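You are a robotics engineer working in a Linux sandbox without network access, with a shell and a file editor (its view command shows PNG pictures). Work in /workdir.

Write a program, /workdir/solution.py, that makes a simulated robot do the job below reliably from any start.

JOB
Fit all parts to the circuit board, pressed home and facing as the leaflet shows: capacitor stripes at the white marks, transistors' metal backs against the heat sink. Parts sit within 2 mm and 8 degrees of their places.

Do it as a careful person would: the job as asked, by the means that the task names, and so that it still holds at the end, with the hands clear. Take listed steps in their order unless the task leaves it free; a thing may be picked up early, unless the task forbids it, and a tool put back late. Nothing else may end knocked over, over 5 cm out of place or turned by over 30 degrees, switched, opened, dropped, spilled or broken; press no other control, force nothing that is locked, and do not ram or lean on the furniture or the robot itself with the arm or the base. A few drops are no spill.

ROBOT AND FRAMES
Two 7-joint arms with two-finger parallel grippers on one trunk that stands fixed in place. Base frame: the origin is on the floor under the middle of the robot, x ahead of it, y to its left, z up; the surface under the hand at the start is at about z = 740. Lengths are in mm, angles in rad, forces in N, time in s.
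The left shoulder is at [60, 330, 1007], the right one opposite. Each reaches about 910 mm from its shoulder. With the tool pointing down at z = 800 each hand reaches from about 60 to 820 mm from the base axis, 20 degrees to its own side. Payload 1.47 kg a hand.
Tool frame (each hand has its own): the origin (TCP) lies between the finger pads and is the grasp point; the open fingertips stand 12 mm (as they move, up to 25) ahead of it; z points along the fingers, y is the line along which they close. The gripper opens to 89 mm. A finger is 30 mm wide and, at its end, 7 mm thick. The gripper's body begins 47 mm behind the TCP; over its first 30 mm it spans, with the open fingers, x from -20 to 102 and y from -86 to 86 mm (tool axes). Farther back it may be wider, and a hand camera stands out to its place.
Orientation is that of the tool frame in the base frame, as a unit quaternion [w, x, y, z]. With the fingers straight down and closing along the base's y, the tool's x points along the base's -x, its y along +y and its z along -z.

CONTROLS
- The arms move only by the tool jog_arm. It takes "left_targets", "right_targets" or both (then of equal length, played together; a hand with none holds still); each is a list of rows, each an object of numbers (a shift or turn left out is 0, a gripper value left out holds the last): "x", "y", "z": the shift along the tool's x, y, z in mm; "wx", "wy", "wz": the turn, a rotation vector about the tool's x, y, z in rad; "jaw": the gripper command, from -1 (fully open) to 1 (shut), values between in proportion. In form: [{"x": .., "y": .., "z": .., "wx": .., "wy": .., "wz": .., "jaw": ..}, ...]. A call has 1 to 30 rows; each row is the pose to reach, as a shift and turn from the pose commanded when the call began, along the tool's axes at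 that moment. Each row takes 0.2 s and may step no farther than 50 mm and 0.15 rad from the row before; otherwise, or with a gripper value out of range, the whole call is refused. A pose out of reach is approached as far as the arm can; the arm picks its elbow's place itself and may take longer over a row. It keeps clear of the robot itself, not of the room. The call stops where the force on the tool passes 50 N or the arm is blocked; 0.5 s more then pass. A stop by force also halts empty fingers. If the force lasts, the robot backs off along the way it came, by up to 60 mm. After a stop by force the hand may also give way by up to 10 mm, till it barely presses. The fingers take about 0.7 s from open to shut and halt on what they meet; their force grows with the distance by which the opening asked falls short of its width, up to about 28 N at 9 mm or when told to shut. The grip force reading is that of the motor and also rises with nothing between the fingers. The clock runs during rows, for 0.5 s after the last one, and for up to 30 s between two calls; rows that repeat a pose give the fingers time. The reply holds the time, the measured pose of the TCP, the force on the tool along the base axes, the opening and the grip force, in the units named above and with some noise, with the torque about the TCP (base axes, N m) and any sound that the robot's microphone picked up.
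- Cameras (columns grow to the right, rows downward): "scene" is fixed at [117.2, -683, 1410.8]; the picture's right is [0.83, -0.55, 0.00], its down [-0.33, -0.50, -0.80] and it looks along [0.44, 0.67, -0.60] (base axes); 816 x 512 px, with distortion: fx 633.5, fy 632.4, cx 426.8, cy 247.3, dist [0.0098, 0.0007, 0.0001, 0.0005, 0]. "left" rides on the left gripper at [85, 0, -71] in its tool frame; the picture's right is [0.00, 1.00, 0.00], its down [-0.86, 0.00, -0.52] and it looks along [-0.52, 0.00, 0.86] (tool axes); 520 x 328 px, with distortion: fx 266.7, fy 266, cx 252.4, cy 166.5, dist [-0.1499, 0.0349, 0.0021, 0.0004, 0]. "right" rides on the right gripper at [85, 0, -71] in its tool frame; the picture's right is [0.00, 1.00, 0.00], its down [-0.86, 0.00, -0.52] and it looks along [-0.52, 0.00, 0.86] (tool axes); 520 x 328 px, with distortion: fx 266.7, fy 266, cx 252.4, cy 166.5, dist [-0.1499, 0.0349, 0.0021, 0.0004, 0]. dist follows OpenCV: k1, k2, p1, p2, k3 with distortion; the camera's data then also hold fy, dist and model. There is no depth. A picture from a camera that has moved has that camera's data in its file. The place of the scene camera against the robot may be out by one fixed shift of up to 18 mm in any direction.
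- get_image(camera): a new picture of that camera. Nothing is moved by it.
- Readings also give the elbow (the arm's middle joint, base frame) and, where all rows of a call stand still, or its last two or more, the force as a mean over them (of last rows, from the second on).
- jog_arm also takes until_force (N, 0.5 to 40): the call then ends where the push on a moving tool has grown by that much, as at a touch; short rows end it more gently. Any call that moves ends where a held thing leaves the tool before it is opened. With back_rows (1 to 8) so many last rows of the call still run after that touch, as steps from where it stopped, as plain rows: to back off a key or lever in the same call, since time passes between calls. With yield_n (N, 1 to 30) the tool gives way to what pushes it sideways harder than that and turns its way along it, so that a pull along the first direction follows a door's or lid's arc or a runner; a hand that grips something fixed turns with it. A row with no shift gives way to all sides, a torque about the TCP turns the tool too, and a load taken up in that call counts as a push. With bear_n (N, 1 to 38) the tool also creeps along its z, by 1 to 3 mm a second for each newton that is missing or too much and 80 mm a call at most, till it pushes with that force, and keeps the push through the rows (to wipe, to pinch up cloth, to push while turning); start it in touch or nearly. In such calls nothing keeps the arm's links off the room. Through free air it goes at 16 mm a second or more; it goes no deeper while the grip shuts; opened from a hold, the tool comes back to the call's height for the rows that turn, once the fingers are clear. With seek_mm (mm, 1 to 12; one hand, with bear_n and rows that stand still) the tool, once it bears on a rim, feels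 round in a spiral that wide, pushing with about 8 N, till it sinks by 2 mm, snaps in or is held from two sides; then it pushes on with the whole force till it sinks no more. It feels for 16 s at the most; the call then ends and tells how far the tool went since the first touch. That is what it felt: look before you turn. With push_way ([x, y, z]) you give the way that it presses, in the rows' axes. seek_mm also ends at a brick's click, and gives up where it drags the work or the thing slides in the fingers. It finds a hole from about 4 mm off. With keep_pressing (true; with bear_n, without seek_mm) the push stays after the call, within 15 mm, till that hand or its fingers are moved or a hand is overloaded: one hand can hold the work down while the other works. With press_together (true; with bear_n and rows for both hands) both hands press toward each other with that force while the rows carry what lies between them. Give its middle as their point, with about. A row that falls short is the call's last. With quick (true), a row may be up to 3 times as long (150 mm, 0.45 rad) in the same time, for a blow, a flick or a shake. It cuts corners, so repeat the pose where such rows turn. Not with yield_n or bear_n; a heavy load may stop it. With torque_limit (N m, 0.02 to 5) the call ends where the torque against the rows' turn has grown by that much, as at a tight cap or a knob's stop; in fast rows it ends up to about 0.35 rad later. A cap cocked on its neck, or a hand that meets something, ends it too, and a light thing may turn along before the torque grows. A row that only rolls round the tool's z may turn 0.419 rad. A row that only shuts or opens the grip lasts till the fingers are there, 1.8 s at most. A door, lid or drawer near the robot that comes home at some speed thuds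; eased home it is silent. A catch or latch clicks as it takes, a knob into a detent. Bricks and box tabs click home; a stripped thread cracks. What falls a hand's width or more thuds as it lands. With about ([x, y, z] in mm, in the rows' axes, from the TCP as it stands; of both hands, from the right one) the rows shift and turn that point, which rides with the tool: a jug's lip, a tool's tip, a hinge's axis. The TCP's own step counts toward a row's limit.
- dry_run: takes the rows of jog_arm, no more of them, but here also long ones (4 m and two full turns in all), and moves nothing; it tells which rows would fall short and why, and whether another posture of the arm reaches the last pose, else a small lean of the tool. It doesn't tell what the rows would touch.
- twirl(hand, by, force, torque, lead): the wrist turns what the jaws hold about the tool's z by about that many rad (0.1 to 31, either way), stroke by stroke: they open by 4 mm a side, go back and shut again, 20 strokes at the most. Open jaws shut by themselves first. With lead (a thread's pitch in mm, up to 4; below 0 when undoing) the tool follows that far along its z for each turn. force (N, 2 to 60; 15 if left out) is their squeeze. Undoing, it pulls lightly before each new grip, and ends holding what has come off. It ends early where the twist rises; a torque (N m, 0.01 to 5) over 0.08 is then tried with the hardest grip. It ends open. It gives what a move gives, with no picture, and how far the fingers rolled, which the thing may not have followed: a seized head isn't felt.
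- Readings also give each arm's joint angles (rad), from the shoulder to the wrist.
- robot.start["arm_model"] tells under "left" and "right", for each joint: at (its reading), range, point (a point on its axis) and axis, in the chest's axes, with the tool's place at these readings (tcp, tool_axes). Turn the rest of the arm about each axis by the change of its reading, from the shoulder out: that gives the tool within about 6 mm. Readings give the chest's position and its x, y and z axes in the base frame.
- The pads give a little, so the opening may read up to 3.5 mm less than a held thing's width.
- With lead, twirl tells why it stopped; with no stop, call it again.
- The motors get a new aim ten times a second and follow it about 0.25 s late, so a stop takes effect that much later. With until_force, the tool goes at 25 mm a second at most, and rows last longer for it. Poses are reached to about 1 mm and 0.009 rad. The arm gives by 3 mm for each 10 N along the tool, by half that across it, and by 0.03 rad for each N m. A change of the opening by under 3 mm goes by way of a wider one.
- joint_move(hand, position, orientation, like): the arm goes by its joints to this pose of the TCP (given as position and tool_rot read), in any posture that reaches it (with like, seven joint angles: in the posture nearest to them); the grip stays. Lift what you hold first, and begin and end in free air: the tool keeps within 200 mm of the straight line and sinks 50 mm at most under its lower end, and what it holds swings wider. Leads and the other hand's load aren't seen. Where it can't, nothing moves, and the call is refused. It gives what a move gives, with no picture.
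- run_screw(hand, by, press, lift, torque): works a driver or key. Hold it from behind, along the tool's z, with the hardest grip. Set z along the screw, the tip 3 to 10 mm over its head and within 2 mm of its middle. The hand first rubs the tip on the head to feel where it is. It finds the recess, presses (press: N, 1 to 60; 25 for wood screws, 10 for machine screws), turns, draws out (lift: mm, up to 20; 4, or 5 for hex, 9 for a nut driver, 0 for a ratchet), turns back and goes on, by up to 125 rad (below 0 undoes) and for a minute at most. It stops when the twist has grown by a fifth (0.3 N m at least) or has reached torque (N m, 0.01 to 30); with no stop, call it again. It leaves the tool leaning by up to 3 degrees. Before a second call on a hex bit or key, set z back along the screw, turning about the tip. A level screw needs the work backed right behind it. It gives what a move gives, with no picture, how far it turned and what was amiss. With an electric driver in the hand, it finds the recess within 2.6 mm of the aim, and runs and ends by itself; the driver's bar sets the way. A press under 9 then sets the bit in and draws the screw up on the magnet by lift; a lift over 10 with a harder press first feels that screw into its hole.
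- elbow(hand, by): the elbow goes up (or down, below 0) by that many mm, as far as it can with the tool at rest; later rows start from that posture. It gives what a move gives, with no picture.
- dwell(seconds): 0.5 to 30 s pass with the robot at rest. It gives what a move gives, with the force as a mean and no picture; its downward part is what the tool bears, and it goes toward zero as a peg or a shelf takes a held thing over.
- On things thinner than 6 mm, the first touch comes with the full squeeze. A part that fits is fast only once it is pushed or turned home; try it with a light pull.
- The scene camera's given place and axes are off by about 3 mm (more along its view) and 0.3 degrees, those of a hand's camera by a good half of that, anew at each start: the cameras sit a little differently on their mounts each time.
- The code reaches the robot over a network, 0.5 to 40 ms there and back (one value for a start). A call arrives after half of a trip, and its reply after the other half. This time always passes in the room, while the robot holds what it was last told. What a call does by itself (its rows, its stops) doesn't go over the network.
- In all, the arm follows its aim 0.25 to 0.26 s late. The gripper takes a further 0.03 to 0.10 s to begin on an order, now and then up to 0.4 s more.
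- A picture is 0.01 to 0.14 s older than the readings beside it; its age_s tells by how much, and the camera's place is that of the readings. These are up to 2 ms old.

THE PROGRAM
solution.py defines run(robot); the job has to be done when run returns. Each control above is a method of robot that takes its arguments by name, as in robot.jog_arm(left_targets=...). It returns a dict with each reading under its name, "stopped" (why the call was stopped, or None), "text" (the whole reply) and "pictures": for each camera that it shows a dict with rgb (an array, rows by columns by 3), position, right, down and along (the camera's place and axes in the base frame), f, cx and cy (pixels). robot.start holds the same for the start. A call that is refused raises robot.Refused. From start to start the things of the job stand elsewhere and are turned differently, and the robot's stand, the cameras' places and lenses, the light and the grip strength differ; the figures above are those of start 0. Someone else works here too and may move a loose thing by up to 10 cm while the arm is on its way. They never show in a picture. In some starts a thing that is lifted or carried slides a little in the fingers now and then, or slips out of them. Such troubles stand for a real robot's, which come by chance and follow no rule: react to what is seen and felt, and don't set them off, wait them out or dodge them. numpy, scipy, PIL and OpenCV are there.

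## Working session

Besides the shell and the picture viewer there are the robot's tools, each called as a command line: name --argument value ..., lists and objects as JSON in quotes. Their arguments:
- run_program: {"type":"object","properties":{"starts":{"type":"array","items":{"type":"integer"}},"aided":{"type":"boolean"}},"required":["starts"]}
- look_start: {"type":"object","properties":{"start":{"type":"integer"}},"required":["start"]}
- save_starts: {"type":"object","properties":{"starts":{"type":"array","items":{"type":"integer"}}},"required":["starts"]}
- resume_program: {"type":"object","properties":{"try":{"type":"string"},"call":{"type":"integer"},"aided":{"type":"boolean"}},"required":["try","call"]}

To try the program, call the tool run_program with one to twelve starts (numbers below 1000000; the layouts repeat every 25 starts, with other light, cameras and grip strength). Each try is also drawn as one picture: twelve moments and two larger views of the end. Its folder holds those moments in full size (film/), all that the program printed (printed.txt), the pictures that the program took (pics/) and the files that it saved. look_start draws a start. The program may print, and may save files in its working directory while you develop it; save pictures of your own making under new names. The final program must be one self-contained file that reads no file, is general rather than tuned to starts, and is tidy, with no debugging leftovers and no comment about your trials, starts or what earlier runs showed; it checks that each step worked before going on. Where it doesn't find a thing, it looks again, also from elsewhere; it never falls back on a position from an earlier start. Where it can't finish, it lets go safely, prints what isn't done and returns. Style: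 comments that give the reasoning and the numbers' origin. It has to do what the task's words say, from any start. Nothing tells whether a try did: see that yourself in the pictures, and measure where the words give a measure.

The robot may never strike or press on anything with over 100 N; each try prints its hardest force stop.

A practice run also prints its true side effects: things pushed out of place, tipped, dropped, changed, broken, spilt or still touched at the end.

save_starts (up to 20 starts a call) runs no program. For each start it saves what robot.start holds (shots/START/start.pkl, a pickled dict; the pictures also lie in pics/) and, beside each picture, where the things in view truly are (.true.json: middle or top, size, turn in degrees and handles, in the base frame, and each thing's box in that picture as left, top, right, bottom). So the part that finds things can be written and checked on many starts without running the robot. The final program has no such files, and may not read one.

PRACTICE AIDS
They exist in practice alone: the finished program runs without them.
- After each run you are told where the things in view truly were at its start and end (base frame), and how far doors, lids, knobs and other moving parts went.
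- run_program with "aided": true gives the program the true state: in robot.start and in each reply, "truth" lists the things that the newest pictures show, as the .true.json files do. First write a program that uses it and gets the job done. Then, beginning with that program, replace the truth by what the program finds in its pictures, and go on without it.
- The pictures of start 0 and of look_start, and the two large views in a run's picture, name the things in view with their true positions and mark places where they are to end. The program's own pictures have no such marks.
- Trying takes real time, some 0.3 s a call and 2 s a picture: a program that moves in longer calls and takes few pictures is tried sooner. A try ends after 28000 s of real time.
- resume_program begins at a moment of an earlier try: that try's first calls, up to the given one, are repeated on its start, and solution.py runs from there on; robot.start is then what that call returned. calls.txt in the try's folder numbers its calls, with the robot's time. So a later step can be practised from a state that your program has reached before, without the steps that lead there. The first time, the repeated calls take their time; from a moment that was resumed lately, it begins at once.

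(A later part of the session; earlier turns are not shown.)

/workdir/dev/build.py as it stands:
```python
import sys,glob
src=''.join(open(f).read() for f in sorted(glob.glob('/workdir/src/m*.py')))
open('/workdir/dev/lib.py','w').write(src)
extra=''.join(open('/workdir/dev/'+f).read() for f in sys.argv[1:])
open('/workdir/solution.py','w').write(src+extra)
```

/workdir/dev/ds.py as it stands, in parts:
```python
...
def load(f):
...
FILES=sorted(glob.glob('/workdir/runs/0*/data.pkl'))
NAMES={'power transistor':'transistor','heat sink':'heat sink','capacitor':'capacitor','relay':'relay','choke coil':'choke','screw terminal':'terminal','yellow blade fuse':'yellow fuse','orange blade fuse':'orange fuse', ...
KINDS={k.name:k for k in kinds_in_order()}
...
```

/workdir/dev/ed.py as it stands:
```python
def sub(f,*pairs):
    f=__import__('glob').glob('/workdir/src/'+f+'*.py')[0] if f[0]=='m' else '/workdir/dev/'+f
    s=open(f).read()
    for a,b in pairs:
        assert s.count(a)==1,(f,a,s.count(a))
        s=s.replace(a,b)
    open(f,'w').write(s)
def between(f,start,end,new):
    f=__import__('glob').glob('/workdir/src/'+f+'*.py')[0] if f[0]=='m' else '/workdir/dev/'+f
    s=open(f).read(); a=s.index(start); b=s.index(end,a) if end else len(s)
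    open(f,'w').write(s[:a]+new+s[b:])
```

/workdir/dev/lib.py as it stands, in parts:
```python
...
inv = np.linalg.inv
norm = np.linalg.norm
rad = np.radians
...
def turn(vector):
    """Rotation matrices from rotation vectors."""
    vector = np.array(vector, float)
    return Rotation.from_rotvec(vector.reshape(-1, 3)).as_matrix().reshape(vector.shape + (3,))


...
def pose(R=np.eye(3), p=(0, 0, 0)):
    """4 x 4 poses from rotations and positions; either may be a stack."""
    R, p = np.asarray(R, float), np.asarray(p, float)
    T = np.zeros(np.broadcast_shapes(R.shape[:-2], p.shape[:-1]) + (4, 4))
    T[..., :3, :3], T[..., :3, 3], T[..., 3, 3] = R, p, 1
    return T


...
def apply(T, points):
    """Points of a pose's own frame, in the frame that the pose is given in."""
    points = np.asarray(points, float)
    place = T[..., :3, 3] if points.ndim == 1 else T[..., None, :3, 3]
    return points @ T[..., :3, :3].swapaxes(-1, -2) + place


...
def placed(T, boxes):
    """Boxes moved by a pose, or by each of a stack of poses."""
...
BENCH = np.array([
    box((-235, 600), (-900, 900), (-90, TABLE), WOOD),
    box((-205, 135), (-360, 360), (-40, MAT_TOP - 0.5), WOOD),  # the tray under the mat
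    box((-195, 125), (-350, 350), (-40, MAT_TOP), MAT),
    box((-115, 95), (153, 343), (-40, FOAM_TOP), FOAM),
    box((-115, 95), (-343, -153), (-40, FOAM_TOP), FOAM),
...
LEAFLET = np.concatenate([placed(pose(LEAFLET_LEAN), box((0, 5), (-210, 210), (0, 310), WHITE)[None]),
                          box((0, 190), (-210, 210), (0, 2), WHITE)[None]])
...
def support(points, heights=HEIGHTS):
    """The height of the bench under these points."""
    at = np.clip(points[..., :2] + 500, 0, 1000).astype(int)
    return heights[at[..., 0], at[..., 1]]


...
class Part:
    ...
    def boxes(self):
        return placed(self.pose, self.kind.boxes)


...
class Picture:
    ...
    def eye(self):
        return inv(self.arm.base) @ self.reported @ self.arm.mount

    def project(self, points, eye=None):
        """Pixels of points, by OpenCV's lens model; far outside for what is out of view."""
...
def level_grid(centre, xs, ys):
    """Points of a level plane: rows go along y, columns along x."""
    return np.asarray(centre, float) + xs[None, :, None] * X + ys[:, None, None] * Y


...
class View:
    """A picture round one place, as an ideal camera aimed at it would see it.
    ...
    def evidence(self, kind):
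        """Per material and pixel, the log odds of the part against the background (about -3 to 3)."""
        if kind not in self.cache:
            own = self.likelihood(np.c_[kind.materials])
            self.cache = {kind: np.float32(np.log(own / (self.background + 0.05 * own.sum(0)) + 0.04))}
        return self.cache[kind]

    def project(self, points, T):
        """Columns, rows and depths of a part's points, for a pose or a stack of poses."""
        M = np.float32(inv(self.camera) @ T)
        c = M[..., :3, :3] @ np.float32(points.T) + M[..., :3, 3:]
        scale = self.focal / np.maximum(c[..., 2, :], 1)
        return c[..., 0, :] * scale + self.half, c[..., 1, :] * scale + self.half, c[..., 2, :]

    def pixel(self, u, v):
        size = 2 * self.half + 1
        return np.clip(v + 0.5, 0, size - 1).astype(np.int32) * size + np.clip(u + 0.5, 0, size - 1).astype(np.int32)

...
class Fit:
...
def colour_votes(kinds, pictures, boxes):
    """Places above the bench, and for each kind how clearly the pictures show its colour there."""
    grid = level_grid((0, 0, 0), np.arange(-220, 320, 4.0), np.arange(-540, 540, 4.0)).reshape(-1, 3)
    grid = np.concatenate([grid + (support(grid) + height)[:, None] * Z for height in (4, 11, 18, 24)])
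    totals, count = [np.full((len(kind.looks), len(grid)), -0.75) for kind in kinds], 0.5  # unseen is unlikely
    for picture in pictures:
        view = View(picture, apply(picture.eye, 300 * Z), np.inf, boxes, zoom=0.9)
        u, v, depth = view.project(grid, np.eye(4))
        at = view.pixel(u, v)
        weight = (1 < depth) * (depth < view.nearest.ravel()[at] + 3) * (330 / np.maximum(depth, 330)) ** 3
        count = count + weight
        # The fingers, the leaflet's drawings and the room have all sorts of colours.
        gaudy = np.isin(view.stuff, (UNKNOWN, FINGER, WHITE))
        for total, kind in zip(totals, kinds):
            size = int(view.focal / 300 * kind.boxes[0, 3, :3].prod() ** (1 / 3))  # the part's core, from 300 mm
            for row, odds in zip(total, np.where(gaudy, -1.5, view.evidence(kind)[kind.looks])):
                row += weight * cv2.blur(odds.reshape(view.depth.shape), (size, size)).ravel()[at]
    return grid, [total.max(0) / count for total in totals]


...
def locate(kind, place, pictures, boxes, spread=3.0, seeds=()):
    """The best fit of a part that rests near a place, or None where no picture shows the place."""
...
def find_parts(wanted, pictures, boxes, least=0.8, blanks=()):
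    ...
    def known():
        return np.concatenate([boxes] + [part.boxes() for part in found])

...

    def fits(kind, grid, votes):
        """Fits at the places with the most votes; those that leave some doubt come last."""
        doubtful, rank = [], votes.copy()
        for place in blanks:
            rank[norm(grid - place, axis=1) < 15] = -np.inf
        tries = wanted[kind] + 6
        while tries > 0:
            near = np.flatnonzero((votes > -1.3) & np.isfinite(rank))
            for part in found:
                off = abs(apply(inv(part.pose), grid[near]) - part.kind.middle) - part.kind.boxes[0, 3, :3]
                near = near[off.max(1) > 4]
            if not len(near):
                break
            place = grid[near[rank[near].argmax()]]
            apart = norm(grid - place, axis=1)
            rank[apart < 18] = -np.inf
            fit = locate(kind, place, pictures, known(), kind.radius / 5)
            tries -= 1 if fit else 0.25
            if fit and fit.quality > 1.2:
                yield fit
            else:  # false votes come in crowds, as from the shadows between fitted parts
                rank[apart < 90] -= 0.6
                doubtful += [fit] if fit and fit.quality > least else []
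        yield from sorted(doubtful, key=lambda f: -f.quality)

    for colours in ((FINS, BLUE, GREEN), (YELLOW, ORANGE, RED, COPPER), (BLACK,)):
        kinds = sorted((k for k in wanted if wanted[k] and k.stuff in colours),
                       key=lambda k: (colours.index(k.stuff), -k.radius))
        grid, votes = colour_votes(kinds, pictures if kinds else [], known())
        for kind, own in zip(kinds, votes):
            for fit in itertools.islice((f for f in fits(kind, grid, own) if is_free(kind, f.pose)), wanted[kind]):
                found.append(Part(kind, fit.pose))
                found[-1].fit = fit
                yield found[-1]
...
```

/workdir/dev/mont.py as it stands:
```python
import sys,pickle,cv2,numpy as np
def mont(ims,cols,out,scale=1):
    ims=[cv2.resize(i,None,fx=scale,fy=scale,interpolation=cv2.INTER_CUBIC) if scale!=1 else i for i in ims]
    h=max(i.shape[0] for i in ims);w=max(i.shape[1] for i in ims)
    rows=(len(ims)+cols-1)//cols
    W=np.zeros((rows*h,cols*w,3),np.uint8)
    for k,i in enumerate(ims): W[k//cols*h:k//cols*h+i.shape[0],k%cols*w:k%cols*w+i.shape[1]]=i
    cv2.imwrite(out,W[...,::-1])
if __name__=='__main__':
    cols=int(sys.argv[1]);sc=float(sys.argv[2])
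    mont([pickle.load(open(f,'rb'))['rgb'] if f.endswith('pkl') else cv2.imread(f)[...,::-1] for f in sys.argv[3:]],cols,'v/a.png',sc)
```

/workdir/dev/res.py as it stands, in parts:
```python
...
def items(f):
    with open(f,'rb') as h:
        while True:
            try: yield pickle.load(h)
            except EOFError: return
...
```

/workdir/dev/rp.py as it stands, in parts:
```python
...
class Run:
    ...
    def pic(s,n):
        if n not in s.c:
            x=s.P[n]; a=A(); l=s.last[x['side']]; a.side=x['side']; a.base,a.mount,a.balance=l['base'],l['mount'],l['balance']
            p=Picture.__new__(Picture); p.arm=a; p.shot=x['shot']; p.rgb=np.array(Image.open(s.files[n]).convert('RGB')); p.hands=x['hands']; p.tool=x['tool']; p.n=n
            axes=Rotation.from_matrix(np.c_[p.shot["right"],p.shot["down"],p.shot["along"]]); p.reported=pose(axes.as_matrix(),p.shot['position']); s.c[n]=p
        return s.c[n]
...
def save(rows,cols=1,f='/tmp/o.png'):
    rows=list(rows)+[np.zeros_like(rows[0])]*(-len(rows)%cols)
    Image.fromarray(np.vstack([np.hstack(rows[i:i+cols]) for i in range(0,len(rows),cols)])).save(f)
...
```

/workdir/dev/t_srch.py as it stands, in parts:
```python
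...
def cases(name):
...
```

```bash
cd /workdir && cat src/m8*.py; cat dev/t_sur.py dev/t_srch.py
```

```text
# ---------------------------------------------------------------- handling a part

TOUCH = 8.0  # N: a move that should meet nothing ends at this push
PRESS = 20.0  # N: for pressing a part home


def widest_spare(T, width, boxes, choices):
    """The widest of these openings (a side) that leaves the hand at T a gap of 1 mm; else the last."""
    room = [gaps(hands(T[None], np.array([width]), spare), boxes, 1)[0] for spare in choices]
    return next((spare for spare, gap in zip(choices, room) if gap >= 1), choices[-1])


def still_there(arm, part, boxes):
    """Whether the hand that is about to take a part sees it where it was; someone may have moved it."""
    view = View(arm.photograph(), part.middle, part.kind.radius + 10, boxes)
    fit = Fit(part.kind, part.pose, [view])
    return fit.colour > -0.8 or fit.outline > 0.35


def close_on(arm, T, width):
    """Takes the open fingers along their length to T and shuts them on something so wide."""
    opened = arm.width
    try:
        for goal, step in ((T @ shift(-22 * Z), 12), (T, 5)):
            if arm.slide(goal, step, until_force=TOUCH) and norm((arm.tool - T)[:3, 3]) > 2.5:
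                raise Setback("the fingers met something on their way")
        arm.set_width(0)
        if not max(0.6, width - 7) < arm.width < width + 4:
            raise Setback("the fingers did not close on it as they should")
    except Setback:
        let_go(arm, (opened - arm.width) / 2)
        raise


def let_go(arm, spare):
    """Opens the fingers by spare a side and draws them back along their length."""
    arm.set_width(arm.width + GIVE + 2 * spare)
    if arm.held:
        arm.held.pose, arm.held = arm.tool @ arm.grip, None
    arm.slide(arm.tool @ shift(-60 * Z), 12, until_force=2 * TOUCH)


def pick_up(arm, part, grasp):
    cell, others = arm.cell, arm.cell.things(but=part)
    arm.other.park()
    T = part.pose @ grasp.pose
    arm.set_width(grasp.width + 2 * widest_spare(T, grasp.width, others, (7, 5, 3.5, PICK_SPARE)))
    arm.travel(hovering(arm, T))
    if not still_there(arm, part, others):
        raise Setback("it was moved")
    part.failed_grasps.append(grasp.pose)  # this matters only if it has to be picked up again
    close_on(arm, T, grasp.width)
    arm.held, arm.grip, arm.held_width = part, inv(arm.tool) @ part.pose, arm.width
    # Straight up at first: the pins may be in the foam.
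    for goal, step in ((shift(16 * Z) @ T, 5), (shift(25 * Z) @ hovering(arm, T), 20)):
        if arm.slide(goal, step):
            raise Setback("it could not be lifted")


def showing_poses(holder):
    """How to show the held part to the other hand's camera: a tool pose, two further rolls, that hand's pose.

    The fingers point down and toward the camera, which looks a little into their tips, with the bench behind.
    """
    viewer, cell, kind = holder.other, holder.cell, holder.held.kind
    middle, obstacles = apply(holder.grip, kind.middle), cell.obstacles()
    places, place_costs = stations(holder, 120)
    axes = compass(rad(RANDOM.uniform(-40, 40, 120) - 90 * holder.sign), -rad(RANDOM.uniform(25, 55, 120)))
    T = pose(facing(axes, Z), places - axes * middle[2])
    q, cost = holder.solve(T)
    # All that the hand and its load sweep as the wrist rolls.
    swept = placed(pose(turn(rad(np.arange(0, 360, 30))[:, None] * Z)), holder.load()).reshape(-1, 4, 4)
    cost += place_costs + np.where(gaps(holder.body(q, T, swept), obstacles) > 22, 0, np.inf)
    R = downward_turns((20, 35, 50, 65), 30)
    views = R @ CAMERA_VIEW
    for i in np.argsort(cost)[:min(30, np.isfinite(cost).sum())]:
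        slant = np.arccos(views @ axes[i])
        j = np.flatnonzero(abs(slant - rad(105)) < rad(20))
        V = pose(R[j], places[i] - (135 + kind.radius + norm(middle[:2])) * views[j] - R[j] @ CAMERA)
        p, more = viewer.solve(V)
        room = gaps(viewer.body(p, V, hand_boxes(OPEN)), np.concatenate([obstacles, holder.body(q[i:i + 1], T[i:i + 1], swept)[0]]))
        more += 3 * abs(slant[j] - rad(105)) + 3 * views[j, 2] + np.where(room > 18, 0, np.inf)
        if np.isfinite(more).any():
            V = V[more.argmin()]
            # The fingers hide the tool's y sides; its own camera sees the x side.
            toward = pose(facing(axes[i], apply(V, CAMERA) - places[i]), T[i, :3, 3])
            rolls = np.array([(20, 140, 215), (35, 155, 230)]) + 55 * (kind.radius > 50)  # the heat sink: broadside
            for poses in toward @ pose(turn(rad(np.r_[rolls, -rolls])[..., None] * Z)):
                joints, awkward = holder.solve(poses)
                if np.isfinite(awkward).all():
                    order = np.argsort(joints[:, 6] * (1 if holder.joints[6] < 0 else -1))
                    return poses[order[0]], joints[order[1:], 6], V
    raise NoWay("there is no room to look at it in the fingers")


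def fit_in_hand(kind, grip, lead, width, views):
    """Fits a part that is between the pads, at about grip, when they are so far apart.

    lead tells how sure earlier looks were of the way it faces: the pads may hide all its marks.
    """
    outer = kind.points[kind.few]

    def doubt(G):
        # Some of it is between the pads, and touches both.
        x, y, z = np.moveaxis(apply(G, outer), -1, 0)
        between = (abs(x) < PAD_HALF) & (z < tip(width))
        miss = sum(abs(np.where(between, s * y, -15).max(1) - width / 2) for s in (1, -1))
        turned = np.minimum(1, angle(inv(grip) @ G) / 2) ** 2
        return 0.03 * np.maximum(miss - 3, 0) + np.clip(lead, 5, SURE) * turned / kind.areas.sum()

    def prior(G):
        # Pads that are on flat faces hold them square and in the middle.
        axis, size, bulk, _ = max(kind.holds, key=lambda h: abs(G[1, :3] @ h[0]))
        skew = cross(axis, G[1, :3])
        if norm(skew) > 0.25 or abs(size - width) > 3:
            return np.zeros(4)
        return np.r_[150 * skew * (1, 1, not kind.round), 4 * apply(G, bulk[:3, 3])[1]]

    # It may have swung round the closing axis, or been mistaken for one of its lookalikes.
    starts = np.repeat(np.r_[[grip] * len(kind.lookalikes), grip @ kind.lookalikes], 200 // len(kind.lookalikes), 0)
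    swings = pose(turn(RANDOM.normal(0, 0.35, (len(starts), 1)) * Y))
    pads = shift((tip(width) - 6) * Z)
    starts = np.r_[[grip] * 4, jiggle(kind, starts, 2, 0.08), jiggle(kind, pads @ swings @ inv(pads) @ starts, 3, 0.2)]
    return best_fit(kind, starts, views, doubt, prior)


def show(holder):
    """Views of the held part: one from the holder's own camera, and three from the other hand's."""
    viewer, kind, things = holder.other, holder.held.kind, holder.cell.things()

    def view(arm):
        return View(arm.photograph(), apply(holder.tool @ holder.grip, kind.middle), 1.3 * kind.radius + 18,
                    things, holder.tool, other_arm=arm is viewer)

    viewer.park()
    T, rolls, V = showing_poses(holder)
    holder.travel(T)
    views = [view(holder)]
    viewer.set_width(OPEN)
    viewer.travel(V)
    views.append(view(viewer))
    for roll in rolls:
        holder.roll_to(roll)
        views.append(view(viewer))
    viewer.park()
    return views


def insist(action, *arguments):
    """Tries a move that picks its poses at random, till it finds a way."""
    for _ in range(3):
        with contextlib.suppress(NoWay):
            return action(*arguments)
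    return action(*arguments)


def inspect(holder):
    """Measures how the part sits in the fingers."""
    views = insist(show, holder)
    part = holder.held
    fit = fit_in_hand(part.kind, holder.grip, part.lead, holder.width + GIVE, views)
    if fit.quality > 0.5:
        holder.grip, part.lead = fit.pose, fit.lead
    if fit.quality < 0.75:
        raise Setback("it can't be made out in the fingers")


def hand_over(giver, grasp, P):
    """Passes the part to the other hand, which takes it by grasp while it is at P."""
    taker, part = giver.other, giver.held
    giver.travel(P @ inv(giver.grip))
    spare = widest_spare(grasp.pose, grasp.width, placed(inv(giver.grip), hand_boxes(giver.width)), (7, 5, 4))
    taker.set_width(grasp.width + 2 * spare)
    taker.travel(P @ grasp.pose @ shift(-60 * Z))
    P = giver.tool @ giver.grip
    close_on(taker, P @ grasp.pose, grasp.width)
    giver.held, taker.held, taker.grip, taker.held_width = None, part, inv(taker.tool) @ P, taker.width
    let_go(giver, 4)
    giver.park()


def press_home(arm, goal):
    """Sets the pins over their holes and presses; True if the part is then fast."""
    T, kind, cell = goal @ inv(arm.grip), arm.held.kind, arm.cell

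    def height():
        return (arm.tool @ arm.grip)[2, 3] - goal[2, 3]

    arm.travel(shift(ABOVE * Z) @ T)
    cell.snapped = False
    # Long moves end up to 1 mm off, so a short one follows.
    for above, step in ((kind.pin_length + 5, 12), (kind.pin_length + 2.5, 4)):
        arm.slide(shift(above * Z) @ T, step, until_force=TOUCH)
    # A light touch first: pins that miss their holes would lever the part round in the fingers.
    if height() < kind.pin_length + 4:
        arm.slide(shift(-3 * Z) @ T, 1.5, until_force=3)
        entered = cell.snapped or abs(height()) < 1.5
        if not entered:
            reply = arm.jog([{}] * 2, bear_n=12, seek_mm=4, push_way=(-arm.tool[2, :3]).tolist())
            entered = "it sank" in (reply["stopped"] or "")
        for force in (PRESS, 1.5 * PRESS):
            if entered and not cell.snapped and -3 < height() < kind.pin_length:
                # until_force counts from the push that is there already.
                more = float(np.clip(force - arm.reading("force")[2], 3, force))
                arm.nudge(-(max(height(), 0) + 6) * Z, step=1.5, until_force=more)
    # Where no snap was heard, a light pull tells.
    fast = cell.snapped or abs(height()) < 3 and bool(arm.nudge(4 * Z, step=0.7, until_force=3))
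    if not fast:
        arm.slide(shift(ABOVE * Z) @ T, 12)
    return fast


def lay_down(arm):
    """Lays the held part down at a free place within easy reach, the hand as upright as its faces allow."""
    cell, kind = arm.cell, arm.held.kind
    up = CUBE_TURNS[(CUBE_TURNS @ inv(arm.grip)[:3, 2])[:, 2].argmin()]
    R = turn(RANDOM.uniform(0, 2 * np.pi, (400, 1)) * Z) @ up
    places = RANDOM.uniform((-100, -320, 0), (70, 320, 0), (400, 3))
    P = pose(R, places - R @ kind.middle)
    corners = apply(P, kind.corners)
    floor = support(corners, RIMS).max(1)
    P[:, 2, 3] += floor - corners[..., 2].min(1)
    T = P @ inv(arm.grip)
    T[:, 2, 3] += np.maximum(0, 2 - gaps(placed(T, hand_boxes(arm.width + 12)), BENCH))
    others = np.concatenate([cell.things(but=arm.held)[len(BENCH):], BENCH[5:]])
    cost = (np.maximum(arm.solve(T)[1], arm.solve(hovering(arm, T))[1]) + (floor - support(corners).min(1)) / 2
            - gaps(placed(T, arm.load()), others, 45) / 8 + (floor != FOAM_TOP))
    T = T[cost.argmin()]
    arm.other.park()
    arm.travel(shift(ABOVE * Z) @ T)
    arm.slide(shift(-3 * Z) @ T, 8, until_force=3)
    let_go(arm, 5)


def fit_part(plan, part):
    """Brings one part home, by as many handovers as it takes."""
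    arm, grasp = plan.best_pick(part)
    pick_up(arm, part, grasp)
    misses = 0  # with each press that fails, another grasp becomes more worth a handover
    for _ in range(8):
        arm = plan.cell.holder()
        try:
            inspect(arm)
            held = grasp_list([(inv(arm.grip), arm.width + GIVE, 1.5 * misses)])
            costs = plan.fitting_costs(arm, held, least=0)[:, 0]
            passing = plan.handover(arm, held) if costs.min() > 3 else None
            if passing and passing[0].cost < costs.min():
                hand_over(arm, *passing)
                misses = 0
            elif np.isinf(costs.min()) or misses == 4:
                break
            elif press_home(arm, plan.home @ part.kind.ways[costs.argmin()]):
                let_go(arm, widest_spare(arm.tool, arm.width + GIVE, plan.hard, (4, 2.5, RELEASE_SPARE)))
                return
            else:
                misses += 1
        except Setback:
            if not plan.cell.holder():
                raise
    raise Setback("it can't be brought home as it is held")


def check_fitted(cell, part, home):
    """Looks whether the part stands at its home, facing the right way. Only two looks that both deny it count."""
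    kind, middle, others = part.kind, apply(home, part.kind.middle), cell.things(but=part)
    for _ in range(2):
        part.pose = home
        best = locate(kind, middle, cell.close_pictures(middle, kind.radius), others, seeds=[home])
        if best:
            there = Fit(kind, *refine(kind, home, best.views, (3, 2, 2)))
            beaten = best.quality > 1 and best.score > there.score + SURE / 2 and difference(kind, best.pose, home) > 6
            if there.quality > 0.6 and abs(apply(there.pose, kind.middle) - middle).max() < 2.5 and not beaten:
                return
            part.pose = best.pose
    raise Setback("it does not sit in its place as it should")


def recover(cell):
    """After a setback nothing stays in the fingers."""
    arm = cell.holder()
    with contextlib.suppress(Setback):
        if arm:
            insist(lay_down, arm)
    with contextlib.suppress(Setback):
        if cell.holder():  # straight down, then
            arm.nudge(-300 * Z, until_force=3)
            let_go(arm, 5)


def fill(cell, kind, home):
    """Fits a part of this kind to its home; returns why it couldn't be done, or None."""
    plan, reason, cell.snapped = Plan(cell, kind, home), None, False
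    for _ in range(12):
        part = None
        try:
            part = cell.next_part(kind)
            if not part:
                return "it was not found"
            # It may have snapped home just as it left the fingers.
            if not cell.snapped or difference(kind, part.pose, home) > 4:
                fit_part(plan, part)
                check_fitted(cell, part, home)
            part.pose = part.home = home
            return None
        except Setback as setback:
            reason = str(setback)
        recover(cell)
        if part in cell.parts:
            part.setbacks += 1
            if part.setbacks == 4:  # it may be no such part at all
                cell.give_up(part)
    return reason


def run(robot):
    cell = Cell(robot)
    try:
        cell.survey()
    except Setback as setback:
        print(f"Nothing was fitted: {setback}.")
        return
    todo = [(kind, home, None) for kind in cell.kinds for home in kind.homes]
    for _ in range(2):  # what could not be done in its turn gets another at the end
        todo = [(kind, home, reason) for kind, home, _ in todo if (reason := fill(cell, kind, home))]
    for arm in cell.arms:
        with contextlib.suppress(Setback):
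            arm.park()
    for kind, home, reason in todo:
        print(f"Not fitted: the {kind.name} at {home[:2, 3]} mm from the board's middle; {reason}.")
from ds import *
import multiprocessing as mp
gt=pickle.load(open('gt.pkl','rb'))
def one(f):
    d=load(f); t0=time.time(); room=np.r_[BENCH,placed(d['leaflet'],LEAFLET)]
    found=list(find_parts({k:len(k.homes) for k in KINDS.values()},d['sur']+d['cal'][::3],room))
    out=f.split('/')[3][4:]+f' {len(found)} '
    for p in found:
        k=p.kind; c=(k.corners.max(0)+k.corners.min(0))/2
        tr=[np.array(t['centre'])-d['b0'] for t in d['truth'] if NAMES.get(t['name'])==k.name]
        dd=min(norm(apply(p.pose,c)-t) for t in tr)
        if dd>4 or p.fit.quality<1: out+=f'{k.name[:4]} {dd:.0f}mm q{p.fit.quality:.1f}({p.fit.colour:.1f},{p.fit.outline:.2f},{len(p.fit.views)}v){p.middle.round() if dd>15 else ""}; '
    miss=[k.name for k in KINDS.values() if sum(p.kind is k for p in found)<len(k.homes)]
    return out+f' missing {miss} %.0fs'%(time.time()-t0)
if len(sys.argv)>1:
    import cProfile,pstats; cProfile.run('one(FILES[0])','/tmp/prof'); pstats.Stats('/tmp/prof').sort_stats('tottime').print_stats(12); sys.exit()
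with mp.Pool(2) as P:
    for o in P.map(one,FILES,1): print(o)
# replays the searches for a lost part (overviews outside the survey), with the other parts known
from rp import *
import lib
def b0(r): b=r.last['right']['base'][:3,3]; return np.r_[np.round((b[:2]-[45,11])/50)*50+[45,11],770.]
def cases(name):
    r=Run(name); S={s['tag']:s for s in items(r.dir+'/states.pkl')}; G=[]
    for n,p in r.P.items():
        if p['stage'][-1]=='overview' and p['now']!='survey':
            if G and G[-1][-1]==last and not(p['side']=='left' and r.P[last]['side']=='right'): G[-1].append(n)
            else: G.append([n])
        last=n
    for g in G:
        now=r.P[g[0]]['now']; s=S[now]; k=KINDS[now[:-1]]; T={}
        for n in g:
            for t in r.P[n]['truth']:
                if t['name'] in NAMES: T[t['name'],tuple(np.round(np.array(t['centre'])/8))]=(NAMES[t['name']],np.array(t['centre'])-b0(r),t['tilt'])
        known=[(KINDS[a],P) for a,P,h in s['parts'] if any(n==a and norm(c-apply(P,KINDS[a].middle))<12 for n,c,_ in T.values()) or h is not None]
        lost=[(n,c,t) for n,c,t in T.values() if not any(a.name==n and norm(c-apply(P,a.middle))<12 for a,P in known)]
        yield r,g,k,np.concatenate([BENCH,ROOM,s['leaflet']]+[placed(P,a.boxes) for a,P in known]),lost
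if __name__=='__main__':
  for name in sys.argv[1:]:
    for r,g,k,boxes,lost in cases(name):
        pics=[r.pic(n) for n in g]; t0=time.time(); F=list(find_parts({k:3},pics,boxes,0.6)); s=''
        grid,votes=colour_votes([k],pics,boxes)
        for n,c,t in lost:
            if n==k.name:
                near=norm(grid-c,axis=1)<max(10,k.radius/2); v=votes[0][near].max(); f=locate(k,c,pics,boxes)
                s+=f" | true {c.round()} tilt{t} vote {v:.2f} (best {votes[0].max():.2f}) seen {sum(p.in_sight(c[None]+4*Z,boxes)[0] for p in pics)} "+(f"q{f.quality:.2f} c{f.colour:.2f} o{f.outline:.2f} d{norm(apply(f.pose,k.middle)-c):.0f}" if f else '')
        print(name[4:],g[0],f'{time.time()-t0:.0f}s',k.name,'->',' '.join(f'{p.middle.round().astype(int)}q{p.fit.quality:.1f}' for p in F),s,flush=True)
```

```bash
cd /workdir && cat dev/ed.py dev/ds.py | head -70; python3 - <<'E'
import sys; sys.path.insert(0,'dev')
from ed import *
sub('m4',("""    return grid, [total.max(0) / count for total in totals]""","""    return grid, [total / count for total in totals]"""),
('''"""Places above the bench, and for each kind how clearly the pictures show its colour there."""''','''"""Places above the bench, and for each kind how clearly the pictures show each of its looks there."""'''))
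between('m4','    def fits(kind, grid, votes):','    for colours in ((FINS','''    def fits(kind, grid, looks):
        """Fits at the places with the most votes; those that leave some doubt come last."""
        doubtful, tried = [], list(blanks)
        for votes, tries in zip(looks, (wanted[kind] + 6, 4)):
            rank = votes.copy()
            while tries > 0:
                near = np.flatnonzero(votes > -1.3)
                for place in tried:
                    near = near[norm(grid[near] - place, axis=1) > 16]
                for part in found:
                    off = abs(apply(inv(part.pose), grid[near]) - part.kind.middle) - part.kind.boxes[0, 3, :3]
                    near = near[off.max(1) > 4]
                if not len(near):
                    break
                tried.append(grid[near[rank[near].argmax()]])
                fit = locate(kind, tried[-1], pictures, known(), kind.radius / 5)
                tries -= 1 if fit else 0.25
                if fit and fit.quality > 1.2:
                    yield fit
                elif fit and fit.quality > least:
                    doubtful.append(fit)
                else:  # false votes come in crowds, as from the shadows between fitted parts
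                    rank[norm(grid - tried[-1], axis=1) < 90] -= 0.4
        yield from sorted(doubtful, key=lambda f: -f.quality)

''')
E
python3 dev/build.py x_dev.py; export OMP_NUM_THREADS=1 OPENBLAS_NUM_THREADS=1; cd dev; time python3 t_sur.py
```

```text
def sub(f,*pairs):
    f=__import__('glob').glob('/workdir/src/'+f+'*.py')[0] if f[0]=='m' else '/workdir/dev/'+f
    s=open(f).read()
    for a,b in pairs:
        assert s.count(a)==1,(f,a,s.count(a))
        s=s.replace(a,b)
    open(f,'w').write(s)
def between(f,start,end,new):
    f=__import__('glob').glob('/workdir/src/'+f+'*.py')[0] if f[0]=='m' else '/workdir/dev/'+f
    s=open(f).read(); a=s.index(start); b=s.index(end,a) if end else len(s)
    open(f,'w').write(s[:a]+new+s[b:])
import sys,pickle,time,glob; sys.path.insert(0,'/workdir/dev')
from lib import *
from mont import mont
np.set_printoptions(suppress=True,precision=1,linewidth=170)
class A:
    def set_frames(s,b,m): s.base,s.mount=b,m
def load(f):
    d=pickle.load(open(f,'rb')); arms={}
    for s,(b,m) in d['frames'].items(): a=A(); a.base,a.mount,a.side=b,m,s; a.balance=np.zeros(3); arms[s]=a
    def mk(ps):
        o=[]
        for x in ps:
            p=Picture.__new__(Picture); p.arm=arms[x['side']]; p.shot=x['shot']; p.rgb=p.shot['rgb']; p.hands=x['hands']; p.tool=x['tool']
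            axes=Rotation.from_matrix(np.c_[p.shot["right"],p.shot["down"],p.shot["along"]]); p.reported=pose(axes.as_matrix(),p.shot['position']); o.append(p)
        return o
    d['cal']=mk(d['cal']); d['sur']=mk(d['sur']); d['close']=[(t,mk(ps)) for t,ps in d['close']]; d['arms']=arms; d['b0'][2]=770.
    import os
    if os.path.exists(f+'.fr'): fr=pickle.load(open(f+'.fr','rb'))
    else:
        for s,a in arms.items(): calibrate(a,[p for p in d['cal'] if p.arm is a])
        fr={s:(a.base,a.mount) for s,a in arms.items()}; pickle.dump(fr,open(f+'.fr','wb'))
    for s,a in arms.items(): a.set_frames(*fr[s])
    for p in d['cal']+d['sur']+[p for _,ps in d['close'] for p in ps]: p.hands=placed(inv(p.arm.base)@d['frames'][p.arm.side][0],p.hands)
    for s,a in arms.items(): a.balance=colour_balance([p for p in d['sur'] if p.arm is a])
    return d
FILES=sorted(glob.glob('/workdir/runs/0*/data.pkl'))
NAMES={'power transistor':'transistor','heat sink':'heat sink','capacitor':'capacitor','relay':'relay','choke coil':'choke','screw terminal':'terminal','yellow blade fuse':'yellow fuse','orange blade fuse':'orange fuse','logic card':'logic card'}
KINDS={k.name:k for k in kinds_in_order()}
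def err(kind,T,t,b0):
    c=(kind.corners.max(0)+kind.corners.min(0))/2; best=None
    for W in kind.ways:
        R=(T@W)[:3,:3]@turn(-np.pi/2*Z)
        e=(np.degrees(np.arctan2(R[1,0],R[0,0]))-t['yaw']+180)%360-180,np.degrees(np.arccos(np.clip(R[2,2],-1,1)))-t['tilt']
        if best is None or abs(e[0])<abs(best[0]): best=e
    return apply(T,c)+b0-t['centre'],np.array(best)
def overlay(kind,T,view,n=200,edges=True):
    im=(255*(np.clip(view.rgb,0,255)/255)**0.75).astype(np.uint8); s=n/im.shape[0]; im=cv2.resize(im,(n,n),interpolation=cv2.INTER_CUBIC)
    if edges:
        e=visible_edges(kind,T,view); u,v,_=view.project(e[:,:3],T)
        for a,b in zip(u,v): 
            i,j=int((a+.5)*s),int((b+.5)*s)
            if 0<=i<n and 0<=j<n: im[j,i]=(0,255,255) if kind.name in('logic card','orange fuse','choke','yellow fuse','heat sink') else (255,0,0) if kind.name=='terminal' else (0,255,0)
    return im
start0 15 tran 465mm q1.3(1.0,0.47,4v)[-127. -271.  -11.]; tran 4mm q1.4(0.4,0.54,3v);  missing [] 50s
start11 15  missing [] 43s
start18 14  missing ['transistor'] 53s
start2 14 tran 736mm q1.4(-0.6,0.74,1v)[  40. -556.  -27.];  missing ['transistor'] 51s
start22 15 tran 84mm q1.3(0.7,0.46,2v)[ 78. 249.  -0.]; tran 82mm q1.1(0.4,0.43,1v)[ 77. 199.   1.]; tran 68mm q1.0(-0.7,0.63,4v)[-73. 189.  -0.];  missing [] 43s
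start24 13 tran 68mm q1.2(-0.6,0.67,4v)[-73. 192.  -0.];  missing ['transistor'] 50s
start3 15  missing [] 56s
start4 13 capa 9mm q1.4(2.1,0.49,2v);  missing ['transistor'] 47s
start7 14  missing ['transistor'] 43s
start8 14 term 5mm q1.4(2.2,0.51,4v); tran 362mm q1.2(-0.0,0.54,1v)[ 100. -171.   -1.];  missing ['transistor'] 50s
start9 15  missing [] 45s
real	4m47.519s
user	8m39.084s
sys	0m9.471s
```

```bash
cd /workdir/dev && cat > t_sur2.py <<'E'
from ds import *
import multiprocessing as mp
def one(f):
    d=load(f); t0=time.time(); room=np.r_[BENCH,placed(d['leaflet'],LEAFLET)]
    k=KINDS['transistor']; pics=d['sur']+d['cal'][::3]
    gt=pickle.load(open('gt.pkl','rb'))
    others=[]
    for t in d['truth']:
        n=NAMES.get(t['name'])
        if n and n!='transistor':
            kk=KINDS[n]; c=(kk.corners.max(0)+kk.corners.min(0))/2
            R=turn(rad(t['yaw']+90)*Z); T=pose(R,np.array(t['centre'])-d['b0']-R@c)
            if t['tilt']<10: others.append(placed(T,kk.boxes))
    boxes=np.concatenate([room]+others)
    grid,(v,)=colour_votes([k],pics,boxes); out=f.split('/')[3][4:]+' '
    tr=np.unique(np.array([np.array(t['centre'])-d['b0'] for t in d['truth'] if NAMES.get(t['name'])=='transistor']).round(),axis=0)
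    far=np.min([norm(grid-c,axis=1) for c in tr],0)>25
    for c in tr:
        near=np.flatnonzero(norm(grid-c-6*Z,axis=1)<12); i=near[v[0][near].argmax()]
        fit=locate(k,grid[i],pics,boxes,k.radius/5)
        # rank among false
        g=grid[far&(v[0]>v[0][i])]; n=0
        while len(g): n+=1; g=g[norm(g-g[0],axis=1)>25]
        out+=f"\n   {c} v{v[0][i]:.1f}/{v[1][near].max():.1f} false above {n} "+(f"q{fit.quality:.2f} c{fit.colour:.2f} o{fit.outline:.2f} {len(fit.views)}v d{norm(apply(fit.pose,k.middle)-c-6*Z):.0f}" if fit else 'nofit')
    return out
with mp.Pool(2) as P:
    for o in P.map(one,FILES,1): print(o)
E
export OMP_NUM_THREADS=1 OPENBLAS_NUM_THREADS=1; time python3 t_sur2.py
```

```text
start0 
   [ -5. 181.   1.] v1.0/0.0 false above 1 q1.81 c1.01 o0.63 4v d1
   [ -5. 229.   1.] v0.7/-0.5 false above 3 q1.44 c0.35 o0.55 3v d3
   [ -5. 277.   1.] v-0.3/-0.1 false above 18 q1.27 c0.71 o0.44 3v d5
   [ -5. 325.   1.] v0.0/-0.3 false above 13 q1.67 c0.73 o0.58 3v d1
start11 
   [ -5. 181.   1.] v1.3/-0.1 false above 0 q1.94 c1.07 o0.68 4v d0
   [ -5. 229.   1.] v1.0/0.1 false above 0 q1.84 c0.50 o0.67 3v d1
   [ -5. 277.   1.] v0.5/-0.2 false above 0 q1.94 c0.93 o0.68 3v d1
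   [ -5. 325.   1.] v-0.0/-0.1 false above 10 q1.60 c0.74 o0.56 3v d1
start18 
   [ -5. 181.   1.] v1.9/-0.4 false above 0 q1.87 c1.23 o0.65 4v d1
   [ -5. 229.   1.] v-0.4/-0.6 false above 16 q1.68 c0.34 o0.64 4v d0
   [ -5. 277.   1.] v-0.0/-0.8 false above 7 q1.90 c1.00 o0.67 4v d1
   [ -5. 325.   1.] v0.3/-0.8 false above 3 q1.84 c1.13 o0.64 4v d1
start2 
   [ -5. 181.   1.] v0.8/-0.6 false above 1 q1.79 c0.97 o0.63 4v d0
   [ -5. 229.   1.] v-0.0/-0.7 false above 9 q1.68 c0.41 o0.63 4v d1
   [ -5. 277.   1.] v-0.7/-0.6 false above 51 q1.67 c0.72 o0.58 3v d0
   [ -5. 325.   1.] v-0.5/-0.7 false above 25 q1.69 c0.63 o0.59 3v d1
start22 
   [ -5. 181.   1.] v1.6/-0.4 false above 0 q1.75 c1.11 o0.61 4v d0
   [ -5. 229.   1.] v-0.4/-1.1 false above 19 q1.37 c-0.42 o0.69 3v d0
   [ -5. 277.   1.] v-0.3/-1.1 false above 19 q1.72 c0.43 o0.64 3v d1
   [ -5. 325.   1.] v-0.3/-1.1 false above 17 q1.74 c0.47 o0.64 3v d1
start24 
   [ -5. 181.   1.] v0.4/-0.5 false above 1 q1.50 c0.35 o0.58 4v d1
   [ -5. 229.   1.] v-0.5/-0.7 false above 19 q1.72 c0.48 o0.63 2v d1
   [ -5. 277.   1.] v-1.2/-0.9 false above 93 q1.78 c1.22 o0.62 2v d2
   [ -5. 325.   1.] v-1.2/-0.8 false above 90 q1.85 c1.03 o0.65 2v d2
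start3 
   [ -5. 181.   1.] v1.2/0.1 false above 0 q1.87 c1.28 o0.65 4v d1
   [ -5. 229.   1.] v-0.2/-1.0 false above 10 q1.72 c0.48 o0.63 4v d1
   [ -5. 277.   1.] v-0.2/-1.0 false above 10 q1.80 c0.77 o0.63 4v d1
   [ -5. 325.   1.] v-0.0/-1.1 false above 8 q1.72 c0.82 o0.60 4v d2
start4 
   [ -5. 181.   1.] v0.7/-0.1 false above 2 q1.95 c0.89 o0.68 4v d0
   [ -5. 229.   1.] v0.5/-0.6 false above 4 q1.80 c0.46 o0.66 3v d2
   [ -5. 277.   1.] v-0.4/-1.1 false above 22 q1.98 c1.07 o0.69 3v d0
   [ -5. 325.   1.] v-0.8/-0.9 false above 60 q1.70 c0.73 o0.60 3v d0
start7 
   [ -5. 181.   1.] v0.4/-0.4 false above 4 q1.91 c1.10 o0.67 4v d1
   [ -5. 229.   1.] v0.0/-0.9 false above 6 q1.94 c0.95 o0.68 4v d1
   [ -5. 277.   1.] v-0.3/-0.9 false above 13 q1.84 c0.93 o0.65 4v d1
   [ -5. 325.   1.] v-0.9/-0.5 false above 76 q1.75 c0.92 o0.61 3v d1
start8 
   [ -5. 181.   1.] v1.0/-0.2 false above 2 q1.65 c0.52 o0.60 4v d1
   [ -5. 229.   1.] v-0.2/-0.8 false above 17 q1.81 c0.65 o0.63 4v d0
   [ -5. 277.   1.] v-0.4/-0.6 false above 25 q1.53 c0.51 o0.55 3v d1
   [ -5. 325.   1.] v-0.6/-0.3 false above 45 q1.46 c0.74 o0.51 3v d0
start9 
   [ -5. 181.   1.] v1.1/0.1 false above 2 q2.02 c0.64 o0.71 4v d1
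   [ -5. 229.   1.] v1.0/-0.6 false above 2 q1.94 c0.67 o0.68 3v d1
   [ -5. 277.   1.] v0.1/-0.6 false above 9 q1.92 c1.28 o0.67 3v d1
   [ -5. 325.   1.] v-0.1/-0.4 false above 10 q1.81 c1.15 o0.63 2v d1
real	0m48.792s
user	1m24.082s
sys	0m2.860s
```

```bash
cd /workdir/dev && cat > t_sur3.py <<'E'
from ds import *
import t_srch
k=KINDS['transistor']
def per(pics,boxes):
    grid = level_grid((0, 0, 0), np.arange(-220, 320, 4.0), np.arange(-540, 540, 4.0)).reshape(-1, 3)
    grid = np.concatenate([grid + (support(grid) + height)[:, None] * Z for height in (4, 11, 18, 24)])
    W,B,M,J=[],[],[],[]
    for picture in pics:
        view = View(picture, apply(picture.eye, 300 * Z), np.inf, boxes, zoom=0.9)
        u, v, depth = view.project(grid, np.eye(4)); at = view.pixel(u, v)
        W.append((1 < depth) * (depth < view.nearest.ravel()[at] + 3) * (330 / np.maximum(depth, 330)) ** 3)
        gaudy = np.isin(view.stuff, (UNKNOWN, FINGER, WHITE)); size = int(view.focal / 300 * k.boxes[0, 3, :3].prod() ** (1 / 3))
        e=np.where(gaudy, -1.5, view.evidence(k)[k.looks])
        for L,o in ((B,e[0]),(M,e[1]),(J,e.max(0))): L.append(cv2.blur(o.reshape(view.depth.shape), (size, size)).ravel()[at])
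    return grid,[np.float16(a) for a in (W,B,M,J)]
out=[]
for f in FILES:
    d=load(f); room=np.r_[BENCH,placed(d['leaflet'],LEAFLET)]; others=[]
    for t in d['truth']:
        n=NAMES.get(t['name'])
        if n and n!='transistor':
            kk=KINDS[n]; c=(kk.corners.max(0)+kk.corners.min(0))/2
            R=turn(rad(t['yaw']+90)*Z); T=pose(R,np.array(t['centre'])-d['b0']-R@c)
            if t['tilt']<10: others.append(placed(T,kk.boxes))
    tr=np.unique(np.array([np.array(t['centre'])-d['b0']+6*Z for t in d['truth'] if NAMES.get(t['name'])=='transistor']).round(),axis=0)
    grid,a=per(d['sur']+d['cal'][::3],np.concatenate([room]+others))
    np.savez('/tmp/v_%s.npz'%f.split('/')[3],W=a[0],B=a[1],M=a[2],J=a[3],tr=tr)
for name in ('016_start22','016_start18','016_start8','016_start14','016_start17','016_start1'):
    for r,g,kk,boxes,lost in t_srch.cases(name):
        tr=[c for n,c,t in lost if n=='transistor']
        if kk.name=='transistor' and tr:
            grid,a=per([r.pic(n) for n in g],boxes); np.savez('/tmp/v_%s_%d.npz'%(name,g[0]),W=a[0],B=a[1],M=a[2],J=a[3],tr=np.array(tr))
np.save('/tmp/grid.npy',grid)
E
export OMP_NUM_THREADS=1 OPENBLAS_NUM_THREADS=1; time python3 t_sur3.py; ls /tmp/v_*; cat > t_sur4.py <<'E'
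import numpy as np,glob
from numpy.linalg import norm
grid=np.load('/tmp/grid.npy')
def avg(W,E,p=-0.75): return ((W*E).sum(0)+p)/(W.sum(0)+0.5)
V={'B':lambda W,B,M,J:avg(W,B),
'J':lambda W,B,M,J:avg(W,J),
'max(B,M)':lambda W,B,M,J:avg(W,np.maximum(B,M)),
'max(B,M-1)':lambda W,B,M,J:avg(W,np.maximum(B,M-1)),
'max(B,-1)':lambda W,B,M,J:avg(W,np.maximum(B,-1)),
'max(B,0)':lambda W,B,M,J:avg(W,np.maximum(B,0),0),
'max(B,0)/+2':lambda W,B,M,J:(W*np.maximum(B,0)).sum(0)/(W.sum(0)+2),
'max(B-1,0)/+2':lambda W,B,M,J:(W*np.maximum(B-1,0)).sum(0)/(W.sum(0)+2),
'max(B,M,0)/+2':lambda W,B,M,J:(W*np.maximum(np.maximum(B,M),0)).sum(0)/(W.sum(0)+2),
'max(J,0)/+2':lambda W,B,M,J:(W*np.maximum(J,0)).sum(0)/(W.sum(0)+2),
'B/+2':lambda W,B,M,J:((W*B).sum(0)-6)/(W.sum(0)+2),
'max(B,M)/+2':lambda W,B,M,J:((W*np.maximum(B,M)).sum(0)-2)/(W.sum(0)+2),
'J/+2':lambda W,B,M,J:((W*J).sum(0)-2)/(W.sum(0)+2),
}
res={n:[] for n in V}
for f in sorted(glob.glob('/tmp/v_*.npz')):
    d=np.load(f); a=[np.float32(d[x]) for x in 'WBMJ']; tr=d['tr']
    far=np.min([norm(grid-c,axis=1) for c in tr],0)>25
    for name,fn in V.items():
        v=fn(*a); rr=[]
        for c in tr:
            t=v[norm(grid-c,axis=1)<12].max(); k=np.flatnonzero(far&(v>t)); g=grid[k[np.argsort(-v[k])]]; n=0
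            while len(g) and n<99: n+=1; g=g[norm(g-g[0],axis=1)>18]
            rr.append(n)
        res[name].append(max(rr))
for n,r in res.items(): print('%-16s'%n,' '.join('%2d'%x for x in r))
E
python3 t_sur4.py
```

```text
/tmp/v_009_start0.npz
/tmp/v_009_start11.npz
/tmp/v_009_start18.npz
/tmp/v_009_start2.npz
/tmp/v_009_start22.npz
/tmp/v_009_start24.npz
/tmp/v_009_start3.npz
/tmp/v_009_start4.npz
/tmp/v_009_start7.npz
/tmp/v_009_start8.npz
/tmp/v_009_start9.npz
/tmp/v_016_start18_208.npz
/tmp/v_016_start18_246.npz
/tmp/v_016_start18_284.npz
/tmp/v_016_start8_250.npz
B                21 10 20 61 20 99 11 77 95 53 10 10  7 99  8
J                16  3 18 22 42 47 21 65 26 23 15  1  4 36  2
max(B,M)         17  8 20 19 45 36 24 62 20 20 13  2  4 28  2
max(B,M-1)       17 13 23 25 27 89 17 92 60 34 12  5  7 90  8
max(B,-1)        16  7 11 20  7 25  8 22 22 17  8 11  9 91  2
max(B,0)         10  6 17 11  7 10  7 21 25 13  8 12  8 61  2
max(B,0)/+2       3  8 16 11  6  6  2 13 16 12  5  5  6 75  0
max(B-1,0)/+2     4 26 33 21  5  6  5 30 53 32  6  8 10 99  0
max(B,M,0)/+2    10 10 26 13 12 13 13 14 15 16 11  2  8 99  0
max(J,0)/+2      10 10 17 13 11 13  9 16 14 16 10  2  4 70  0
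B/+2             13 13  9 39 12 72  5 45 57 42 11  2  2 99  0
max(B,M)/+2      11  9 17 18 37 28 17 58 19 21 13  1  3 29  1
J/+2             11  5 18 18 35 38 19 60 26 22 13  1  4 35  1
real	1m4.149s
user	1m2.092s
sys	0m1.854s
```

```bash
cd /workdir/dev && python3 - <<'E'
s=open('t_sur4.py').read()
a=s.index("V={"); b=s.index("res={")
s=s[:a]+'''V={'max(B,0)/+2':lambda W,B,M,J:(W*np.maximum(B,0)).sum(0)/(W.sum(0)+2),
'max(B,0)/+1':lambda W,B,M,J:(W*np.maximum(B,0)).sum(0)/(W.sum(0)+1),
'max(B,0)/+4':lambda W,B,M,J:(W*np.maximum(B,0)).sum(0)/(W.sum(0)+4),
'max(B+1,0)/+2':lambda W,B,M,J:(W*np.maximum(B+1,0)).sum(0)/(W.sum(0)+2),
'max(B+1,0)/+4':lambda W,B,M,J:(W*np.maximum(B+1,0)).sum(0)/(W.sum(0)+4),
'max(B+2,0)/+2':lambda W,B,M,J:(W*np.maximum(B+2,0)).sum(0)/(W.sum(0)+2),
'clip(B+1,0,3)/+2':lambda W,B,M,J:(W*np.clip(B+1,0,3)).sum(0)/(W.sum(0)+2),
'clip(B+1,0,2)/+2':lambda W,B,M,J:(W*np.clip(B+1,0,2)).sum(0)/(W.sum(0)+2),
'M':lambda W,B,M,J:avg(W,M),
'max(M,0)/+2':lambda W,B,M,J:(W*np.maximum(M,0)).sum(0)/(W.sum(0)+2),
'max(M+1,0)/+2':lambda W,B,M,J:(W*np.maximum(M+1,0)).sum(0)/(W.sum(0)+2),
}
'''+s[b:]
open('t_sur5.py','w').write(s)
E
python3 t_sur5.py; python3 - <<'E'
import numpy as np
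d=np.load('/tmp/v_016_start18_284.npz'); print(d['tr'])
E
```

```text
max(B,0)/+2       3  8 16 11  6  6  2 13 16 12  5  5  6 75  0
max(B,0)/+1       7  7 17 11  6  7  6 18 25 12  5 10  7 68  0
max(B,0)/+4       4  9 14  8  2  5  1 10 12 12  7  3  5 90  0
max(B+1,0)/+2     8  9  9 19  4 16  3 14 16 16  7  5  6 84  0
max(B+1,0)/+4     8  9  7 16  3 13  2 14 15 15  9  2  5 91  0
max(B+2,0)/+2     9 12  6 26  7 30  2 21 26 20  7  2  2 99  0
clip(B+1,0,3)/+2  8  9  5 18  4 15  4 14 17 14  5  4  4 83  0
clip(B+1,0,2)/+2 14  9  5 23  5 28  7 12 24 18  8  2  6 61  1
M                45 28 62 55 99 84 99 99 69 79 60  4  3 22 32
max(M,0)/+2      56 46 99 99 99 99 99 99 52 99 99  6  5 98 43
max(M+1,0)/+2    34 22 94 61 99 99 99 99 63 99 63  3  3 20 23
[[-18. 100.   2.]]
```

```bash
cd /workdir && python3 - <<'E'
import sys; sys.path.insert(0,'dev')
from ed import *
sub('m4',("""    totals, count = [np.full((len(kind.looks), len(grid)), -0.75) for kind in kinds], 0.5  # unseen is unlikely""",
"""    totals, count = [np.zeros((len(kind.looks), len(grid))) for kind in kinds], 3  # a few pictures may agree by chance"""),
("""                row += weight * cv2.blur(odds.reshape(view.depth.shape), (size, size)).ravel()[at]""",
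"""                # No picture votes against a place: it may show the part edge on, or from its other side.
                row += weight * np.maximum(0.5 + cv2.blur(odds.reshape(view.depth.shape), (size, size)).ravel()[at], 0)"""),
("""        for votes, tries in zip(looks, (wanted[kind] + 6, 4)):
            rank = votes.copy()
""","""        for votes in looks:
            # Shadows and gaps draw votes for black, and now and then pass for a small black part.
            rank, (tries, sure) = votes.copy(), (22, 1.45) if kind.stuff == BLACK else (9, 1.2)
"""),
("votes > -1.3","votes > 0.1"),
("""                if fit and fit.quality > 1.2:
                    yield fit
                elif fit and fit.quality > least:""","""                if fit and fit.quality > sure and len(fit.views) > 1:
                    yield fit
                elif fit and fit.quality > least:"""),
("""rank[norm(grid - tried[-1], axis=1) < 90] -= 0.4
        yield from sorted(doubtful, key=lambda f: -f.quality)""","""rank[norm(grid - tried[-1], axis=1) < 90] *= 0.85
        yield from sorted(doubtful, key=lambda f: -f.quality * len(f.views) ** 0.3)"""))
E
python3 dev/build.py x_dev.py; export OMP_NUM_THREADS=1 OPENBLAS_NUM_THREADS=1; cd dev; time python3 t_sur.py
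```

```text
start0 15  missing [] 85s
start11 15  missing [] 32s
start18 15  missing [] 39s
start2 15  missing [] 36s
start22 15  missing [] 78s
start24 15  missing [] 64s
start3 15  missing [] 44s
start4 15 capa 9mm q1.4(2.1,0.50,2v);  missing [] 38s
start7 15  missing [] 47s
start8 15 term 5mm q1.5(2.2,0.52,4v);  missing [] 64s
start9 15  missing [] 57s
real	5m14.418s
user	9m27.691s
sys	0m8.573s
```

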